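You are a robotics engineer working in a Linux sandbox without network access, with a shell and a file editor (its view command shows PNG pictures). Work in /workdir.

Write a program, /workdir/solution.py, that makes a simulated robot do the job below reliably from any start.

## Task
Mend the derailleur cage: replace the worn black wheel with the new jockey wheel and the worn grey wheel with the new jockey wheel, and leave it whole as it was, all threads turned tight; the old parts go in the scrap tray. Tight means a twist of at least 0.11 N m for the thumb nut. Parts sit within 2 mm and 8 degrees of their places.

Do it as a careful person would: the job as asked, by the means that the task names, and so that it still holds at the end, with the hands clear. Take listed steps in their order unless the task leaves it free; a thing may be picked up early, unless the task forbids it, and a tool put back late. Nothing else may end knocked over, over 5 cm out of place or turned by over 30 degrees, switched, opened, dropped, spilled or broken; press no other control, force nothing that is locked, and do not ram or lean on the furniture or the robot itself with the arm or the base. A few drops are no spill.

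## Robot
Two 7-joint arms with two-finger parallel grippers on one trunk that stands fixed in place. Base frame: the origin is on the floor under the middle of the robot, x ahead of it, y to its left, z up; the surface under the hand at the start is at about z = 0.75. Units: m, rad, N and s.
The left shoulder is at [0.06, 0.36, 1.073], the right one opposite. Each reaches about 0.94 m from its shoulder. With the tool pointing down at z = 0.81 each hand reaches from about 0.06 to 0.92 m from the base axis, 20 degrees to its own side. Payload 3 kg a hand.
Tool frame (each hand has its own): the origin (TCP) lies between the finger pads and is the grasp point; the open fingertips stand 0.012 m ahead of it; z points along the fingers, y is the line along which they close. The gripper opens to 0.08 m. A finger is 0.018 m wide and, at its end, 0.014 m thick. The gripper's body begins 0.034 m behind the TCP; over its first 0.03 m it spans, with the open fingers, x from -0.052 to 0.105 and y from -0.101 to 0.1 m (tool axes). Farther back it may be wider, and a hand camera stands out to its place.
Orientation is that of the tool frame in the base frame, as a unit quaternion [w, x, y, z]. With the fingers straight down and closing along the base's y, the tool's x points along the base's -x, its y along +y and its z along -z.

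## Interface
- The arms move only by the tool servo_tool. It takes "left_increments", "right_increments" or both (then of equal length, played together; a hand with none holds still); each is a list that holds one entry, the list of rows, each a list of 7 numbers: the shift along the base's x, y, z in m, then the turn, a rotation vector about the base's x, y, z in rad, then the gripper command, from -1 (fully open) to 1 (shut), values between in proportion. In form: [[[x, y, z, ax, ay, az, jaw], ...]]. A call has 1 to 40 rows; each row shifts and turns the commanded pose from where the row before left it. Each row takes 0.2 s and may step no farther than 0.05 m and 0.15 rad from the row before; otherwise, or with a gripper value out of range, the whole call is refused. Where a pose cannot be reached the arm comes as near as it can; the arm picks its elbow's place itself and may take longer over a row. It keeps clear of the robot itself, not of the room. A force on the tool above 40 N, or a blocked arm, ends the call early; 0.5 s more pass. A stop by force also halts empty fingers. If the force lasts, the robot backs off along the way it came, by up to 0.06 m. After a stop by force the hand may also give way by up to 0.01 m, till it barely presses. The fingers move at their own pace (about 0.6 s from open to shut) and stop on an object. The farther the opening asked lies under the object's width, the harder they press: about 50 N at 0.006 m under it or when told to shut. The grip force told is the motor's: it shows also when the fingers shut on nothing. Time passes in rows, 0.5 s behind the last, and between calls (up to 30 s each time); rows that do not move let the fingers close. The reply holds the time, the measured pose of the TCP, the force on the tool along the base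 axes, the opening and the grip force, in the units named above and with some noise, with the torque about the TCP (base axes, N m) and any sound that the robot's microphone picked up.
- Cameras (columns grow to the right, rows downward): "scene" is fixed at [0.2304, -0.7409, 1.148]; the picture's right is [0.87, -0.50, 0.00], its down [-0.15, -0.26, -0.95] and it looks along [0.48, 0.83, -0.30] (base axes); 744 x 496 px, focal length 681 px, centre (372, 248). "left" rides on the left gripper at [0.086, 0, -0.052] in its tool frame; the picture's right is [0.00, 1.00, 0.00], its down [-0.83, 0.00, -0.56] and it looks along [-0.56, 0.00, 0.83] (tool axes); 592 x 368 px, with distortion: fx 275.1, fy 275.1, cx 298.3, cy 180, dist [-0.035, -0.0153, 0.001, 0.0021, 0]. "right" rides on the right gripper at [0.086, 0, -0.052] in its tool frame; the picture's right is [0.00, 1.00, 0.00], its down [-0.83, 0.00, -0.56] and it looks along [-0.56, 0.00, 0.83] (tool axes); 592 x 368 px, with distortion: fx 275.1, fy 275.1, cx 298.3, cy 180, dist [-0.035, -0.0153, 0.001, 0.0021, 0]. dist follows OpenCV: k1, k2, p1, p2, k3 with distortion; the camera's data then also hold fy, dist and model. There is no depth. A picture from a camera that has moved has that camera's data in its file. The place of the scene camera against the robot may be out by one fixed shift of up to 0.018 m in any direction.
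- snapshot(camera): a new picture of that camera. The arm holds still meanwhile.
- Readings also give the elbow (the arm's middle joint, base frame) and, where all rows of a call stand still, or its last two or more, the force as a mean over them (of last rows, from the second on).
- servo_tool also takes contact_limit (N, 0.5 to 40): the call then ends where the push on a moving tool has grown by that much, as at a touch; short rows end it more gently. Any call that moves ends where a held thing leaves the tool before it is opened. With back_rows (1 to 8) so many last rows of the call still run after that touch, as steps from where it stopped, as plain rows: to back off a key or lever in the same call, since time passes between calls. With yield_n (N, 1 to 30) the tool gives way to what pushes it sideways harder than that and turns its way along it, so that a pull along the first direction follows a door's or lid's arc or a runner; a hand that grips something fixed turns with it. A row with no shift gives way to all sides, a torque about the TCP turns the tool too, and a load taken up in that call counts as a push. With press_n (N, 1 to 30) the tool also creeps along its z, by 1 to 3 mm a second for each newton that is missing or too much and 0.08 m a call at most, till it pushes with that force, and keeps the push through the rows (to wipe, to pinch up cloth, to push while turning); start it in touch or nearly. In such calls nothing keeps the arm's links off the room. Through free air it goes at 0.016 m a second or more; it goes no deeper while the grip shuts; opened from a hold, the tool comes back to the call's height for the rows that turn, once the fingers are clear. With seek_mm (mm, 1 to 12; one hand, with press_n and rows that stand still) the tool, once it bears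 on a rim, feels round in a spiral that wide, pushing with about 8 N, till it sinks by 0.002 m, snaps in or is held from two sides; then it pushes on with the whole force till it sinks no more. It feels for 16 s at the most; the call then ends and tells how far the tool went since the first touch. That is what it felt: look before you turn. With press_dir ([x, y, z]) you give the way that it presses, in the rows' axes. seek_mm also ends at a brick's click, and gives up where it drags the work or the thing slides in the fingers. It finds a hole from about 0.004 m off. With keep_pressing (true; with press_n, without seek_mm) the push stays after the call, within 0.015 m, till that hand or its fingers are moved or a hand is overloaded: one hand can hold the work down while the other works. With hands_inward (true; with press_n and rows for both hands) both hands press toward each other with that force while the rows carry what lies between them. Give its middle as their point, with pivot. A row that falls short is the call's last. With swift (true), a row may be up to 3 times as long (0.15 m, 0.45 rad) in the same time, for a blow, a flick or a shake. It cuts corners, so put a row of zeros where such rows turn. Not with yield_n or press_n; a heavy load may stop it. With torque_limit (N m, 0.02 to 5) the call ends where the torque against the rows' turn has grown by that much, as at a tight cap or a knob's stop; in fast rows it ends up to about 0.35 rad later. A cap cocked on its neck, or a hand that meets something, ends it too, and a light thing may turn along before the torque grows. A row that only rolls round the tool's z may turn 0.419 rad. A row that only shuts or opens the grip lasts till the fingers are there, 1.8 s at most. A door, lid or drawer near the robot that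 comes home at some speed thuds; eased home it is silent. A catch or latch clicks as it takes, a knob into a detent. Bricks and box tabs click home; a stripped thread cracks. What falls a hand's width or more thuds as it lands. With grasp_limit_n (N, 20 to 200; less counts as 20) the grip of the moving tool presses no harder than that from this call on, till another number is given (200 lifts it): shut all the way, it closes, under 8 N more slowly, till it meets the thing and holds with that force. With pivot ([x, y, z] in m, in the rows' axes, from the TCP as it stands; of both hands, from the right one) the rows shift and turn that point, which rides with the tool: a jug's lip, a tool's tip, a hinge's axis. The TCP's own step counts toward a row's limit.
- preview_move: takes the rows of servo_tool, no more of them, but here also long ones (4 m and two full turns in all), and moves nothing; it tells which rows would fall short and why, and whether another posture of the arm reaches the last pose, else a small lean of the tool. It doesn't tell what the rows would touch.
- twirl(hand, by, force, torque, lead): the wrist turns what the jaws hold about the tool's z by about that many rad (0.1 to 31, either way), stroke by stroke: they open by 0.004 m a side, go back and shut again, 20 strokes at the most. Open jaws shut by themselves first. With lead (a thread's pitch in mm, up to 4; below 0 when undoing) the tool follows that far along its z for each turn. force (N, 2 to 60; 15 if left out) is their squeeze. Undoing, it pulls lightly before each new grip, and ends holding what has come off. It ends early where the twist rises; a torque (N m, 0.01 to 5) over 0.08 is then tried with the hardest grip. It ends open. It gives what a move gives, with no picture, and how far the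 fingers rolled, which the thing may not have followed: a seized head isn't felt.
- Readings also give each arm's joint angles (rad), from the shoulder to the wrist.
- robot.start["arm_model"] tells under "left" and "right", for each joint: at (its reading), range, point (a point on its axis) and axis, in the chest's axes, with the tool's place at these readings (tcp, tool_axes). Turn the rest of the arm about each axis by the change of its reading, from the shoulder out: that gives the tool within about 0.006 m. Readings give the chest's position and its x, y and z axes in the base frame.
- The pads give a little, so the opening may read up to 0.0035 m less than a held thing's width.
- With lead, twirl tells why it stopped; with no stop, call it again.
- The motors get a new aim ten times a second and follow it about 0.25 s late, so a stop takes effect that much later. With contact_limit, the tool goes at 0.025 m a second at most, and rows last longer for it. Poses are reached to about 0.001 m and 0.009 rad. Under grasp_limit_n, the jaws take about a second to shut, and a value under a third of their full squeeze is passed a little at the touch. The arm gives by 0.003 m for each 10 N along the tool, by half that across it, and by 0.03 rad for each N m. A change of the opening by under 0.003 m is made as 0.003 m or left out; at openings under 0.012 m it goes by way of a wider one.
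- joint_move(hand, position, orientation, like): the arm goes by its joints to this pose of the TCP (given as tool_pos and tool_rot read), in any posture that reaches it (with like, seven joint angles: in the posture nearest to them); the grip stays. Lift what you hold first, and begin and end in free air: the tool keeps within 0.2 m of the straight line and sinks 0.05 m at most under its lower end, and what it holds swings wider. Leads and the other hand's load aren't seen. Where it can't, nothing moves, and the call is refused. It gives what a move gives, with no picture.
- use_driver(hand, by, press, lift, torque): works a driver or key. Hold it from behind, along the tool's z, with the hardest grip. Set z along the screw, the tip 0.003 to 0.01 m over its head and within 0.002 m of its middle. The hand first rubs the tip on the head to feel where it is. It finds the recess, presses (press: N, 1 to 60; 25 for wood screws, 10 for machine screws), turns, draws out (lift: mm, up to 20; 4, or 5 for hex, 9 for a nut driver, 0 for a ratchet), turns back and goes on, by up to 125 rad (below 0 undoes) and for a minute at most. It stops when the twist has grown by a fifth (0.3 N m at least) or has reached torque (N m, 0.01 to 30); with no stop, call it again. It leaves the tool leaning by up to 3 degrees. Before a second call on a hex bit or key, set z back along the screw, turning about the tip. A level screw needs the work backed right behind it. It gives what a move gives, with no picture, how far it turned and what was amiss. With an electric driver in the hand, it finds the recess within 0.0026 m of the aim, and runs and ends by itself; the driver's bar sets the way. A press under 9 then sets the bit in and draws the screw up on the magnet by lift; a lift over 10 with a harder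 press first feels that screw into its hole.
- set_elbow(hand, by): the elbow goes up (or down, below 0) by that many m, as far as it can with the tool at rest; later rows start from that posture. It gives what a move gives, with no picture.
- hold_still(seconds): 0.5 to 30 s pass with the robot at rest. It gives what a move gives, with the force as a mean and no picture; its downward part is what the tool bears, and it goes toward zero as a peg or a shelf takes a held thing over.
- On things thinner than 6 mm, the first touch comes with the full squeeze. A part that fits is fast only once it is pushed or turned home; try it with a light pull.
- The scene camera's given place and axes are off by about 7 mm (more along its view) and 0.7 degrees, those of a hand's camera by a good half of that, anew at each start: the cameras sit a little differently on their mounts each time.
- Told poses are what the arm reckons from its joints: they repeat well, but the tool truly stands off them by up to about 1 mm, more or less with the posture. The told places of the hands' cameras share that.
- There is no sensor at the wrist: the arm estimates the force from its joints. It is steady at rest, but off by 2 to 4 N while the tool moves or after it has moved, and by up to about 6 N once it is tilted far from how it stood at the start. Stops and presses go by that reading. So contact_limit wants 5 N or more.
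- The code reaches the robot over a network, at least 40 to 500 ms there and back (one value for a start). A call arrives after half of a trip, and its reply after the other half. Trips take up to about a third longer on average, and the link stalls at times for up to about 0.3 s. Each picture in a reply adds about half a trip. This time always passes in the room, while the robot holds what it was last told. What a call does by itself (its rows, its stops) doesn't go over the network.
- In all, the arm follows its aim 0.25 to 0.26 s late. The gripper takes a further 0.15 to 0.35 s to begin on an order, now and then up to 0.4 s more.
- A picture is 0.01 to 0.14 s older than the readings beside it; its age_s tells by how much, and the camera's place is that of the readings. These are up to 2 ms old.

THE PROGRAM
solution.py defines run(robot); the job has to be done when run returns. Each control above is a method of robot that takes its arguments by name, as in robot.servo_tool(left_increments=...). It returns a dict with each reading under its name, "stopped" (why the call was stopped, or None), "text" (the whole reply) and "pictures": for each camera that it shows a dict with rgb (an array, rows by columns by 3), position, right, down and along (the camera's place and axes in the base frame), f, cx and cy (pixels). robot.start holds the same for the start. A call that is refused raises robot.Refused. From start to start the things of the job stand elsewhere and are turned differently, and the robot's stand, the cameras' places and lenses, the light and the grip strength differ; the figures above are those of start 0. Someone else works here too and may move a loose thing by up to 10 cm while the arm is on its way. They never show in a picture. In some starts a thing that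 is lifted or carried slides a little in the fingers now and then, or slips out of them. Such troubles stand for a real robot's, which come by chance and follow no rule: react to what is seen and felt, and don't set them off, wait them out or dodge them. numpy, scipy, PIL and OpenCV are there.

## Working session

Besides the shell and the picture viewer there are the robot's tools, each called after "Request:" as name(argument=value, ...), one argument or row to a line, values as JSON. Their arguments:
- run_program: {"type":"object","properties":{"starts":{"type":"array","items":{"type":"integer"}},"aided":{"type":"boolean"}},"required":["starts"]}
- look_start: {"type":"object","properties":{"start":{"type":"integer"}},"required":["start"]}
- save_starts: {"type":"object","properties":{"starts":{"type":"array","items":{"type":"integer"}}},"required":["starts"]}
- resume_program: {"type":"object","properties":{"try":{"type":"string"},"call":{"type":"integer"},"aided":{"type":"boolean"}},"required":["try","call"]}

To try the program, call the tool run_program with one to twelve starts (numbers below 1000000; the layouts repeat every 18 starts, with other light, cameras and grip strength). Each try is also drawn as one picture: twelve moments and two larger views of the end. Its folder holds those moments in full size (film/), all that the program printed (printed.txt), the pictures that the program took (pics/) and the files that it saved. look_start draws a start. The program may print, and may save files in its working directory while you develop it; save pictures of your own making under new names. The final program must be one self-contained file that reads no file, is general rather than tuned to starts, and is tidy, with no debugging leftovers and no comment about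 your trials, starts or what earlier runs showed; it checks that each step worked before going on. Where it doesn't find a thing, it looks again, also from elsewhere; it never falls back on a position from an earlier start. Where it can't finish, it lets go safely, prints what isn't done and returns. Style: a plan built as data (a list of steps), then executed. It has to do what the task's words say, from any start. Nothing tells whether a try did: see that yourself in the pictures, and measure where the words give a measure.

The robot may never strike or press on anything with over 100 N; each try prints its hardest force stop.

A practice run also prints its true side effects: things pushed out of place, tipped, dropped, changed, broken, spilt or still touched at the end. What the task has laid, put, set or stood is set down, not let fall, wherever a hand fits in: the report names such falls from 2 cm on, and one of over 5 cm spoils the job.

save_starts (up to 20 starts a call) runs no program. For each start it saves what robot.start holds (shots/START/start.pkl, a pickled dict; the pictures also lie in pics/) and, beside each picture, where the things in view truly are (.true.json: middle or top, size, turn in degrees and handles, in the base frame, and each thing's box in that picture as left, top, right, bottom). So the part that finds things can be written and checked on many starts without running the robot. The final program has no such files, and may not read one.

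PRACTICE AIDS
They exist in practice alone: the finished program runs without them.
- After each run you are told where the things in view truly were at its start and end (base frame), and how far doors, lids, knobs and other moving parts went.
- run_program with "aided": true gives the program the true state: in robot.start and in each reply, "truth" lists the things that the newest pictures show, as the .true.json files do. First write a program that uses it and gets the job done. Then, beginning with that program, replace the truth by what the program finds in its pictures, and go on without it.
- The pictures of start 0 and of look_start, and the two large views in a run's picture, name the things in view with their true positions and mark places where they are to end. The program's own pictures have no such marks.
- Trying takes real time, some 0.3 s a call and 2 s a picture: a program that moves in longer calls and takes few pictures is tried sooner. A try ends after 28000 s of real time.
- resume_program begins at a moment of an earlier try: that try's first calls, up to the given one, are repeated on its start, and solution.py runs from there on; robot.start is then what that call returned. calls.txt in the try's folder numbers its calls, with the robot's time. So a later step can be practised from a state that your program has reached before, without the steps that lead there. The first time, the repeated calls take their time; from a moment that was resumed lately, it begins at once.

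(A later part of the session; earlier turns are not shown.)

```bash
cd /workdir && ls && wc -l src/*.py && cat src/00* src/10_model.py
```

```text
__pycache__
build.sh
collect.py
data.py
dev
edit.py
fake.py
g0.py
g1.py
g2.py
g3.py
g4.py
g5.py
g6.py
g7.py
geom_old.py
holds.py
lay.py
mont.py
pics
replay.py
runs
seg.sh
shots
show.py
solution.py
src
start0
summ.sh
t1.py
t10.py
t11.py
t12.py
t13.py
t14.py
t15.py
t2.py
t3.py
t4.py
t5.py
t6.py
t7.py
t8.py
t9.py
tmp
vis0.py
xlib.py
  245 src/10_model.py
  190 src/20_see.py
  147 src/25_scene.py
  155 src/30_hand.py
  415 src/40_job.py
 1152 total
"""Mends a derailleur cage: nuts and plate off, worn wheels out, new wheels in, plate and nuts back on.

Things are found by fitting their edges in the pictures of the hand cameras, and are looked at again
before every touch. Units are m, rad and N. A thing's own frame has its origin at the middle of its foot.
"""
from dataclasses import dataclass
from typing import NamedTuple

import cv2
import numpy as np
from numpy.linalg import inv, norm
from scipy.spatial.transform import Rotation

TABLE = 0.75


class Hitch(Exception):
    """A step did not work out; it may be tried again."""


# ---------------------------------------------------------------- poses

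def pose(position=(0, 0, 0), turn=(0, 0, 0)):
    """A 4 x 4 pose from a position and a rotation vector."""
    m = np.eye(4)
    m[:3, :3] = cv2.Rodrigues(np.array(turn, float))[0]
    m[:3, 3] = position
    return m


def level(x, y, z, yaw=0.0):
    return pose((x, y, z), (0, 0, yaw))


def at_height(m, z):
    return pose((0, 0, z - m[2, 3])) @ m


def raised(m, dz):
    return pose((0, 0, dz)) @ m


def yaw_of(m):
    return float(np.arctan2(-m[0, 1], m[1, 1]))


def tilt_of(m):
    return float(np.arccos(min(1.0, abs(m[2, 2]))))


def turn_of(m):
    return Rotation.from_matrix(m[:3, :3]).as_rotvec()


def carry(m, points):
    return np.asarray(points, float) @ m[:3, :3].T + m[:3, 3]


def apart(a, b):
    """The level distance between two poses."""
    return float(norm(a[:2, 3] - b[:2, 3]))


def wrap(angle, period=2 * np.pi):
    return (angle + period / 2) % period - period / 2


def grid(xs, ys, zs):
    return np.array([(x, y, z) for x in xs for y in ys for z in zs], float)


# ---------------------------------------------------------------- shapes

def contour(corners, step):
    """Rows (x, y, normal x, normal y) at even steps along a closed anticlockwise line."""
    line = np.vstack([corners, corners[:1]])
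    length = np.r_[0, np.cumsum(norm(np.diff(line, axis=0), axis=1))]
    at = np.linspace(0, length[-1], max(10, int(length[-1] / step)), endpoint=False)
    points = np.c_[np.interp(at, length, line[:, 0]), np.interp(at, length, line[:, 1])]
    along = np.roll(points, -1, 0) - np.roll(points, 1, 0)
    return np.c_[points, along[:, ::-1] * (1, -1) / norm(along, axis=1, keepdims=True)]


def arc(radius, x=0.0, y=0.0, begin=0.0, end=2 * np.pi):
    angle = np.linspace(begin, end, 221)
    return np.c_[x + radius * np.cos(angle), y + radius * np.sin(angle)]


def circle(radius, x=0.0):
    return contour(arc(radius, x), 0.0012)


def rectangle(length, width, corner):
    x, y = length / 2 - corner, width / 2 - corner
    half = np.vstack([arc(corner, x, y, 0, np.pi / 2), arc(corner, -x, y, np.pi / 2, np.pi)])
    return contour(np.vstack([half, -half]), 0.004)


def cog(root, tip, sharpness):
    phase = np.abs(wrap(np.linspace(0, 2 * TEETH, 221), 2))
    return contour(arc(root + (tip - root) * phase ** sharpness), 0.0015)


def bone():
    half = np.vstack([arc(0.0135, STUD, 0, -np.pi / 2, np.pi / 2), arc(0.062, 0, 0.06975, -1.147, -1.995)])
    return contour(np.vstack([half, -half]), 0.002)


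def rim(line, z, tint=(0, 0, 0), side=0):
    """Edge points: position, normal, the side they show on (1 near, -1 far), the colour step to the inside."""
    one = np.ones((len(line), 1))
    return np.hstack([line[:, :2], one * z, line[:, 2:], one * 0, one * side, one * tint])


def silhouette(line, foot, top, tint=(0, 0, 0)):
    return np.vstack([rim(line, foot, tint, 1), rim(line, top, tint, -1)])


def disc(u, v, radius, top):
    return u, v, radius, radius, radius, top


def outside(solids, points):
    """The level distance of points (n x 1 x 3 or n x k x 3) from k upright rounded boxes."""
    x, y, yaw, half_u, half_v, corner, _ = solids.T
    dx, dy = points[..., 0] - x, points[..., 1] - y
    u = np.abs(dx * np.cos(yaw) + dy * np.sin(yaw)) - half_u + corner
    v = np.abs(dy * np.cos(yaw) - dx * np.sin(yaw)) - half_v + corner
    return np.hypot(np.maximum(u, 0), np.maximum(v, 0)) + np.minimum(np.maximum(u, v), 0) - corner


# ---------------------------------------------------------------- the things of the job

TOP = (0, 0, 0, 9, 9, 0, TABLE)     # the table as a solid
STUD = 0.037                # the studs stand this far from the middle of the cage
STUD_TOP = 0.077
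WHEEL_SEAT, PLATE_SEAT, NUT_SEAT = 0.0558, 0.0652, 0.0677
NUT_FREE = 0.073            # a nut's foot where it rests on the plain tip of its stud
PITCH = 0.0008
TEETH = 11

COLOURS = {                 # ranges of log(red / green) and of log(green / blue)
    "green": ((-3.0, -0.17), (-0.05, 0.7)),
    "red": ((0.45, 4.0), (-0.4, 0.35)),
    "wood": ((0.1, 0.45), (0.15, 0.7)),
    "brass": ((-0.05, 0.7), (0.65, 4.0)),
    "drab": ((-0.17, 0.42), (-0.5, 0.62)),
}
GREENER, REDDER, WARMER = (-1, 1, 0), (1, -1, 0), (0.7, 0, -0.7)


@dataclass(eq=False)
class Kind:
    outline: np.ndarray     # as seen from above
    face: float             # the height at which that outline is sought
    colour: str
    edges: np.ndarray
    period: float           # the least turn that maps it onto itself; 0 if it is round
    solids: list            # (u, v, half length, half width, corner radius, top)
    sure: float             # the share of its edges that a picture must bear out
    plain: float = 0.0      # that share times the fit's firmness, for it to be told from all else on the table
    mark: tuple = None      # a colour and points that show it, to tell one end from the other
    width: float = 0.0      # between the fingers; 0 for what is not picked up
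    depth: float = 0.0      # how far the fingertips reach below that outline in a grip

    @property
    def radius(self):
        return float(norm(self.outline[:, :2], axis=1).max())

    @property
    def sole(self):
        """Points under its rim and half way in."""
        points = rim(self.outline[::3], 0)[:, :3]
        return np.vstack([points, points / 2])

    @property
    def skin(self):
        """Points that show its colour."""
        return np.vstack([rim(self.outline * 0.75, self.face), rim(self.outline * 0.9, 0.7 * self.face)])[:, :3]

    def solids_at(self, m):
        return [(*carry(m, (u, v, 0))[:2], yaw_of(m), half_u, half_v, corner, m[2, 3] + top)
                for u, v, half_u, half_v, corner, top in self.solids]


def plate_edges(z):
    return np.vstack([rim(bone(), z)] + [rim(circle(0.0022, u), z) for u in (-0.014, 0, 0.014)])


def wheel_kind(teeth, hub, colour, tint):
    edges = np.vstack([silhouette(teeth, 0.0036, 0.0058, tint), rim(circle(hub), 0.0094, np.negative(tint)),
                       rim(circle(0.0042), 0.0094)])
    return Kind(teeth, 0.005, colour, edges, 2 * np.pi / TEETH, [disc(0, 0, 0.0243, 0.0094)],
                sure=0.63, width=0.048, depth=0.008)


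BASE, SLAB, RIM = rectangle(0.15, 0.12, 0.001), rectangle(0.1995, 0.2495, 0.001), rectangle(0.1497, 0.1093, 0.009)
CAGE = Kind(
    BASE, 0.011, "green", np.vstack([silhouette(BASE, 0.0035, 0.014, GREENER), plate_edges(WHEEL_SEAT)]), np.pi,
    [(0, 0, 0.075, 0.06, 0, 0.014), (0, 0, 0.0505, 0.0135, 0.0135, WHEEL_SEAT), disc(0.047, 0.043, 0.013, 0.044),
     disc(-STUD, 0, 0.003, STUD_TOP), disc(STUD, 0, 0.003, STUD_TOP)],
    sure=0.55, plain=85, mark=("green", grid((-0.052, -0.047, -0.042), (-0.048, -0.043, -0.038), (0.014,))))
BOARD = Kind(
    SLAB, 0.006, "wood", silhouette(SLAB, 0.0008, 0.0086, WARMER), np.pi,
    [(0, 0, 0.1, 0.125, 0, 0.009)] + [(u, -0.052, 0.0025, 0.015, 0, 0.021) for u in (-0.0265, 0.0265)]
    + [disc(u, v, 0.007, top) for u in (-0.046, 0.046) for v, top in ((0.008, 0.023), (0.084, 0.0165))],
    sure=0.7, plain=45,
    mark=("red", np.vstack([rim(circle(0.017, u), 0.022)[:, :3] + (0, 0.084, 0) for u in (-0.046, 0.046)])))
TRAY = Kind(
    RIM, 0.016, "red", silhouette(RIM, 0.0015, 0.0273, REDDER), np.pi,
    [(0, 0, 0.075, 0.055, 0, 0.004)] + [(u, 0, 0.002, 0.055, 0, 0.028) for u in (-0.073, 0.073)]
    + [(0, v, 0.075, 0.002, 0, 0.028) for v in (-0.053, 0.053)], sure=0.7, plain=15)
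PLATE = Kind(
    bone(), 0.0025, "drab", np.vstack([plate_edges(0.0025), rim(bone(), 0.0, side=1)]), np.pi,
    [(0, 0, 0.0505, 0.0135, 0.0135, 0.0025)], sure=0.65, width=0.017, depth=0.008)
NUT = Kind(
    circle(0.0087), 0.01, "brass",
    np.vstack([rim(circle(0.0087), 0.01), rim(circle(0.0087), 0.0, side=1), rim(circle(0.0027), 0.01)]),
    0.0, [disc(0, 0, 0.009, 0.01)], sure=0.7, width=0.017, depth=0.0078)
NEW_WHEEL = wheel_kind(cog(0.0186, 0.025, 1.6), 0.011, "red", REDDER)
WORN_WHEEL = wheel_kind(cog(0.0183, 0.0244, 3.7), 0.0102, "drab", (0, 0, 0))


class Thing:
    """What is believed of a thing. Its pose is kept against its host: what it lies on, or a hand."""

    def __init__(self, name, kind, host=None, offset=None):
        self.name, self.kind, self.host, self.offset = name, kind, host, offset

    @property
    def pose(self):
        return self.offset if self.host is None else self.host.pose @ self.offset

    @property
    def known(self):
        return self.offset is not None and (not isinstance(self.host, Thing) or self.host.known)

    @property
    def held(self):
        return self.host is not None and not isinstance(self.host, Thing)

    def place(self, where, host):
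        self.host, self.offset = host, where if host is None else inv(host.pose) @ where

cat: 'src/00*': No such file or directory
```

```bash
cd /workdir && cat src/20_see.py src/25_scene.py
```

```text
# ---------------------------------------------------------------- seeing

class Camera:
    """A hand camera's colour cast and the error of its told place (shift and turn, in its own axes)."""

    def __init__(self, picture):
        logs = np.log(picture["rgb"].reshape(-1, 3) + 4.0)
        self.white = np.exp(np.median(logs - logs[:, 1:2], axis=0))
        self.error = np.zeros(6)
        self.calibrated = False


class View:
    """A picture of a hand camera, with what the fingers and their load hide in it."""

    def __init__(self, picture, camera, tool, opening, load=None):
        self.picture, self.camera, self.tool = picture, camera, tool
        self.told = pose(picture["position"])
        self.told[:3, :3] = Rotation.from_matrix(
            np.array([picture["right"], picture["down"], picture["along"]]).T).as_matrix()
        self.rgb = cv2.GaussianBlur((picture["rgb"] / camera.white).astype(np.float32), (0, 0), 0.7)
        logs = np.log(cv2.GaussianBlur(self.rgb, (0, 0), 0.7) + 3)
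        self.chroma = logs[..., :2] - logs[..., 1:]
        self.matt = (picture["rgb"].min(axis=2) < 215).astype(np.float32)
        self.past_fingers = np.ones(self.rgb.shape[:2], np.float32)
        for side in (-1, 1):
            for corners in (grid((-0.011, 0.011), (-0.001, 0.016), (-0.012, 0.014)),
                            np.vstack([grid((-0.012, 0.012), (0.002, 0.018), (-0.005,)),
                                       grid((-0.014, 0.014), (0.012, 0.04), (-0.04,))])):
                self.cover(self.past_fingers, carry(tool, (corners + (0, opening / 2, 0)) * (1, side, 1)))
        self.clear = self.past_fingers.copy()
        if load is not None:
            grown = load.kind.edges[:, :3] + 0.003 * load.kind.edges[:, 3:6]
            self.cover(self.clear, carry(load.pose, grown))

    def cover(self, mask, points):
        cv2.fillConvexPoly(mask, cv2.convexHull(self.project(points).astype(np.int32)), 0)

    def eye(self, change=0.0):
        error = self.camera.error + change
        return self.told @ pose(error[:3], error[3:])

    def project(self, points, change=0.0):
        eye, picture = self.eye(change), self.picture
        local = (points - eye[:3, 3]) @ eye[:3, :3]
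        depth = np.maximum(local[..., 2], 1e-3)
        x, y = local[..., 0] / depth, local[..., 1] / depth
        k1, k2, p1, p2, k3 = picture.get("dist", (0, 0, 0, 0, 0))
        r2 = np.minimum(x * x + y * y, 2.0)
        radial = 1 + r2 * (k1 + r2 * (k2 + r2 * k3))
        u = x * radial + 2 * p1 * x * y + p2 * (r2 + 2 * x * x)
        v = y * radial + p1 * (r2 + 2 * y * y) + 2 * p2 * x * y
        pixels = np.stack([picture["cx"] + picture["f"] * u, picture["cy"] + picture.get("fy", picture["f"]) * v], -1)
        return np.clip(pixels, -2e3, 2e3)

    @staticmethod
    def sample(image, pixels):
        table = pixels.reshape(len(pixels), -1, 2).astype(np.float32)
        values = cv2.remap(image, table[..., 0], table[..., 1], cv2.INTER_LINEAR)
        return values.reshape(pixels.shape[:-1] + image.shape[2:])

    def painted(self, colour):
        low, high = np.array(COLOURS[colour]).T
        return ((self.chroma > low) & (self.chroma < high)).all(axis=2).astype(np.float32)

    def share(self, colour, points):
        """The share of the points in sight, and free of glare, that show the colour."""
        pixels = self.project(points)
        seen = self.sample(self.clear * self.matt, pixels)
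        return float(self.sample(self.painted(colour), pixels) @ seen / max(seen.sum(), 0.2 * len(points)))

    def sweep(self, kind, around, reach, count):
        """The likeliest poses in the plane of a pose, by the match of colour and outline seen from above."""
        cell = max(0.0006, kind.radius / 36)
        size, span = int(1.25 * kind.radius / cell) + 4, int(reach / cell) + 1
        axis = np.arange(-size - span, size + span + 1) * cell
        u, v = np.meshgrid(axis, axis)
        pixels = self.project(carry(around, np.stack([u, v, np.full_like(u, kind.face)], -1)))
        seen = cv2.erode(self.sample(self.clear, pixels), np.ones((5, 5), np.uint8))
        logs = cv2.GaussianBlur(np.log(self.sample(self.rgb, pixels) + 20), (0, 0), 1.0)
        slope = cv2.Sobel(logs, -1, 1, 0) + 1j * cv2.Sobel(logs, -1, 0, 1)
        ridge = (slope ** 2).sum(axis=2)
        ridge /= np.abs(ridge) + 0.15
        features = np.dstack([self.sample(self.painted(kind.colour), pixels), ridge.real, ridge.imag])
        features = (features * seen[..., None]).astype(np.float32)
        yaws = np.linspace(-0.5, 0.5, 1 + int(kind.period * 12), endpoint=False) * kind.period
        scores = np.array([cv2.matchTemplate(features, stencil(kind, yaw, cell, size), cv2.TM_CCORR) for yaw in yaws])
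        best, found = scores.max(axis=0), []
        for _ in range(count):
            row, column = np.unravel_index(best.argmax(), best.shape)
            if best[row, column] < 0.2:
                break
            yaw = yaws[scores[:, row, column].argmax()]
            found.append(around @ level((column - span) * cell, (row - span) * cell, 0, yaw))
            cv2.circle(best, (int(column), int(row)), size // 2, 0, -1)
        return found

    def in_sight(self, edges, where, mask, solids):
        points, eye = carry(where, edges[:, :3]), self.eye()[:3, 3]
        rays = eye - points
        facing = np.sign((rays * (edges[:, 3:6] @ where[:3, :3].T)).sum(axis=1))
        free = self.sample(cv2.erode(mask, np.ones((5, 5), np.uint8), borderValue=0), self.project(points)) > 0.9
        climb = solids[:, 6] - points[:, 2:]
        crossings = points[:, None] + (climb / rays[:, 2:])[..., None] * rays[:, None]
        hidden = ((climb > 0.0015) & (outside(solids, crossings) < 0)).any(axis=1)
        return edges[(edges[:, 6] * facing >= 0) & free & ~hidden]

    def match(self, edges, where, reach):
        """For each edge point: the picture's edge within reach pixels of it, its normal, and the trust in it."""
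        points, normals = carry(where, edges[:, :3]), edges[:, 3:6] @ where[:3, :3].T
        pixels = self.project(points)
        along = self.project(points + 1e-4 * np.cross(where[:3, 2], normals)) - pixels
        along /= norm(along, axis=1, keepdims=True) + 1e-12
        across = along[:, ::-1] * (1, -1)
        across *= np.sign(((self.project(points + 1e-4 * normals) - pixels) * across).sum(axis=1))[:, None]
        steps = np.arange(-reach - 1.5, reach + 1.51, 0.5)
        comb = (pixels[:, None, None] + steps[:, None, None] * across[:, None, None]
                + np.array([[-1.2], [0], [1.2]]) * along[:, None, None])
        profile = self.sample(self.rgb, comb).mean(axis=2)
        rough, tint = reach > 4, edges[:, 7:]
        shades = np.log(profile + 6) if rough else profile
        jump = shades[:, :-2] - shades[:, 2:]
        tinted = tint.any(axis=1)[:, None] | rough
        jump = np.where(tinted, 3 * np.einsum("nsc,nc->ns", jump, tint), norm(jump, axis=2) / 1.7)
        before, peak, after, steps = jump[:, :-2], jump[:, 1:-1], jump[:, 2:], steps[2:-2]
        light = 3.0 if rough else profile.mean(axis=2)[:, 2:-2] + 20
        strength = np.maximum(peak, 0) / light * ((peak >= before) & (peak > after))
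        score = strength / (strength + 0.15) * np.exp(-0.5 * (steps / reach) ** 2)
        best = np.arange(len(edges)), score.argmax(axis=1)
        bend = np.minimum(before[best] - 2 * peak[best] + after[best], -1e-6)
        shift = steps[best[1]] + np.clip(0.25 * (before[best] - after[best]) / bend, -0.25, 0.25)
        trust = np.clip((strength[best] - 0.02) / 0.06, 0, 1)
        return pixels + shift[:, None] * across, across, trust


def stencil(kind, yaw, cell, size):
    """What the sweep's features look like round a thing: its colour inside only, ridges along its edges."""
    turned = level(0, 0, 0, yaw)
    inside = np.zeros((2 * size + 1, 2 * size + 1), np.float32)
    corners = carry(turned, rim(kind.outline, 0)[:, :3])[:, :2] / cell + size
    cv2.fillPoly(inside, [np.round(corners).astype(np.int32)], 1)
    around = cv2.dilate(inside, cv2.getStructuringElement(cv2.MORPH_ELLIPSE, (11, 11))) - inside
    edges = kind.edges[np.abs(kind.edges[:, 2] - kind.face) < 0.001]
    columns, rows = np.round(carry(turned, edges[:, :3])[:, :2] / cell + size).astype(int).T
    ridge = np.zeros(inside.shape, complex)
    np.add.at(ridge, (rows, columns), np.exp(2j * (yaw + np.arctan2(edges[:, 4], edges[:, 3]))) / max(len(edges), 1))
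    return np.dstack([inside / inside.sum() - around / around.sum(), ridge.real, ridge.imag]).astype(np.float32)


class Fit(NamedTuple):
    pose: np.ndarray
    camera: np.ndarray      # the change of the camera's error
    agreement: float        # the share of the edge points in sight that lie on an edge of the picture
    firmness: float         # how many of those pin it down in its weakest direction


def fit(sights, start, spread, reaches):
    """Fits a pose to (view, edges in sight) pairs.

    The spread tells how far it may be off: shift and turn in level axes that follow the tool's heading,
    then the same for the camera.
    """
    frame = level(*start[:3, 3], yaw_of(sights[0][0].tool))
    local, spread = inv(frame) @ start, np.r_[spread, np.zeros(12 - len(spread))]
    basis = np.diag(spread)[spread > 0]
    x = np.zeros(len(basis))

    def placed(x):
        change = x @ basis
        return frame @ pose(change[:3], change[3:6]) @ local, change[6:]

    def misses(x):
        where, change = placed(x)
        return np.concatenate([((view.project(carry(where, edges[:, :3]), change) - found) * across).sum(axis=1)
                               for (view, edges), (found, across, _) in zip(sights, matches)])

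    for reach in reaches:
        matches = [view.match(edges, placed(x)[0], reach) for view, edges in sights]
        trust = np.concatenate([match[2] for match in matches])
        for _ in range(3):
            miss = misses(x)
            slopes = np.array([misses(x + step) - miss for step in 1e-3 * np.eye(len(x))]) / 1e-3
            weight = 150 * len(sights) / len(miss) * trust / (1 + (4 * miss / reach) ** 2)
            x = x - np.linalg.solve(slopes * weight @ slopes.T + np.eye(len(x)), slopes @ (weight * miss) + x)
    extent = norm(np.vstack([edges[:, :2] for _, edges in sights]), axis=1)
    agree = (np.abs(misses(x)) < 1.0 + 6 * extent) & (trust > 0.3)
    normals = np.vstack([edges[:, 3:5] for _, edges in sights])[agree]
    return Fit(*placed(x), float(agree.mean()), float(np.linalg.eigvalsh(normals.T @ normals)[0]))


# ---------------------------------------------------------------- keeping track of the things

FLAT = (0.005, 0.005, 0, 0, 0, 0.1)         # spreads for a fit
FREE = (0.005, 0.005, 0.004, 0.05, 0.05, 0.1)
ROUGH = (0.02, 0.02, 0.004, 0.01, 0.01, 0.2)
HELD = (0, 0.0005, 0.002, 0.02, 0.05, 0.05)
LENS = (0.004, 0.004, 0.004, 0.007, 0.007, 0.007)
WIDE, CLOSE = (12, 6), (4, 3, 2, 2)         # how far a fit looks for edges, round by round, in pixels


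class Scene:
    """The things of the job and where they are believed to lie."""

    def __init__(self, things):
        self.things = {thing.name: thing for thing in things}

    def __getitem__(self, name):
        return self.things[name]

    def resting(self):
        return [thing for thing in self.things.values() if thing.known and not thing.held]

    def solids(self, but):
        return np.array([TOP] + [solid for thing in self.resting() if thing is not but
                                 for solid in thing.kind.solids_at(thing.pose)])

    def ground(self, thing, where, wider=0.0):
        """The height of the highest top under a part at a pose, of those wider than given."""
        solids = self.solids(but=thing)
        under = (outside(solids, carry(where, thing.kind.sole)[:, None]) < 0).any(axis=0)
        return solids[under & (2 * solids[:, 3:5].min(axis=1) > wider), 6].max()

    def taken(self, thing, where):
        """Tells whether something else fills the room of a part at a pose."""
        solids, points = self.solids(but=thing), carry(where, thing.kind.sole)[:, None]
        sunk = (outside(solids, points) < -0.002) & (solids[:, 6] > points[..., 2] + 0.005)
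        twin = any(other.kind is thing.kind and norm((other.pose - where)[:3, 3]) < 0.015
                   for other in self.resting() if other is not thing)
        return bool(thing.kind.width) and (twin or sunk.any(axis=1).mean() > 0.3)

    def sight(self, view, thing, where):
        """The edges that a view would show of a thing at a pose. The cage counts as one with its parts."""
        if thing.held:
            return view.in_sight(thing.kind.edges, where, view.past_fingers, np.array([TOP]))
        riders = {thing: np.eye(4)} | {part: part.offset for part in self.things.values() if part.host is thing}
        poses = {other: other.pose for other in self.resting()} | {part: where @ m for part, m in riders.items()}
        seen = []
        for part in riders if thing.kind is CAGE else [thing]:
            solids = [TOP] + [solid for other, m in poses.items() if other is not part or part.kind is CAGE
                              for solid in other.kind.solids_at(m)]
            edges, m = view.in_sight(part.kind.edges, poses[part], view.clear, np.array(solids)), riders[part]
            seen.append(np.c_[carry(m, edges[:, :3]), edges[:, 3:6] @ m[:3, :3].T, edges[:, 6:]])
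        return np.vstack(seen)

    def measure(self, thing, views, guess, spread, stages=(WIDE, CLOSE)):
        """Fits a thing from a guess, stage by stage; with a spread for it, the camera too."""
        for reaches in stages:
            sights = [(view, edges) for view in views if len(edges := self.sight(view, thing, guess)) >= 12]
            if not sights:
                return Fit(guess, np.zeros(6), 0.0, 0.0)
            found = fit(sights, guess, spread, reaches)
            guess = found.pose
            views[0].camera.error += found.camera
        return found

    def credit(self, thing, views, found):
        """How well a fit is borne out, or 0. Away from where the thing was expected, more proof is asked."""
        kind, where = thing.kind, found.pose
        if thing.known and norm((where - thing.pose)[:3, 3]) < 0.0025:
            return found.agreement * (found.agreement >= 0.8 * kind.sure and found.firmness >= 8)
        if found.agreement < kind.sure or found.firmness < 8 or self.taken(thing, where):
            return 0.0
        return found.agreement * any(view.share(kind.colour, carry(where, kind.skin)) >= 0.3 for view in views)

    def likeliest(self, thing, views, guesses):
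        fits = [self.measure(thing, views, guess, FREE if thing.kind.width else FLAT, stages)
                for guess in guesses for stages in ((CLOSE,), (WIDE, CLOSE))]
        credits = [self.credit(thing, views, found) for found in fits]
        return fits[np.argmax(credits)].pose if any(credits) else None

    def strays(self, thing, views, reach):
        """Guesses at a thing that has left its place: a part may lie on anything that is flat enough."""
        kind, believed = thing.kind, thing.pose
        middle, heights = level(*believed[:2, 3], 0, yaw_of(believed)), {round(believed[2, 3], 3)}
        if kind.width:
            heights |= {round(top, 3) for *_, half_v, _, top in self.solids(but=thing) if half_v > 0.01}
        return [guess for view in views for z in heights for guess in view.sweep(kind, at_height(middle, z), reach, 3)
                if not self.taken(thing, guess) and (not kind.width or z < self.ground(thing, guess) + 0.012)]

    def locate(self, thing, views, reach):
        """Brings a thing's pose up to date, if the views show it at its place or within reach of it."""
        believed = thing.pose
        found = self.likeliest(thing, views, [believed] + views[-1].sweep(thing.kind, believed, 0.008, 2))
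        if found is None and reach:
            found = self.likeliest(thing, views, self.strays(thing, views, reach))
        if found is None:
            return False
        if thing.kind.width and tilt_of(found) < 0.12:
            found = level(*found[:3, 3], yaw_of(found))
            for z in (believed[2, 3], self.ground(thing, found)):
                if abs(found[2, 3] - z) < 0.002:
                    found = self.measure(thing, views, at_height(found, z), FLAT, (CLOSE,)).pose
                    break
        thing.place(found, thing.host)
        return True

    def find(self, thing, views, reach):
        """Locates what a thing lies on, and then the thing itself."""
        backed = thing.host is None or self.locate(thing.host, views, reach)
        return self.locate(thing, views, reach * backed)

    def discover(self, thing, views):
        """Seeks a thing all over the table, view by view; tells whether it was found."""
        best, shown = thing.kind.plain, None
        for view in views:
            for guess in view.sweep(thing.kind, level(0.62, 0.1, TABLE), 0.55, 3):
                found = self.measure(thing, [view], guess, ROUGH)
                worth = self.credit(thing, [view], found) * found.firmness
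                if worth > best:
                    best, shown = worth, found.pose
        if shown is not None:
            thing.place(level(*shown[:2, 3], TABLE, yaw_of(shown)), None)
            if thing.kind.mark:
                self.orient(thing, views)
        return shown is not None

    def orient(self, thing, views):
        """Tells one end of a thing from the other."""
        colour, points = thing.kind.mark
        ends = [thing.pose, thing.pose @ level(0, 0, 0, np.pi)]
        thing.place(max(ends, key=lambda m: sum(view.share(colour, carry(m, points)) for view in views)), None)

    def check_hold(self, hand, view):
        """Notes how far the load has slid down in the fingers, or tipped between them."""
        thing, believed = hand.load, hand.load.pose
        pivot = level(*carry(believed, (0, 0, thing.kind.face)), yaw_of(view.tool))
        guesses = [raised(pivot @ pose(turn=(0, tip, 0)) @ inv(pivot) @ believed, rise)
                   for tip in np.linspace(-0.45, 0.45, 7) for rise in np.arange(-0.008, 0.003, 0.002)]
        best = max((self.measure(thing, [view], guess, HELD, (CLOSE,)) for guess in guesses),
                   key=lambda found: found.agreement - 0.3 * tilt_of(inv(believed) @ found.pose))
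        if best.agreement < 0.8 * thing.kind.sure:
            return
        if tilt_of(inv(believed) @ best.pose) > 0.1:
            thing.place(best.pose, hand)
        elif abs((best.pose - believed)[2, 3]) > 0.0015:
            thing.place(at_height(believed, best.pose[2, 3]), hand)
```

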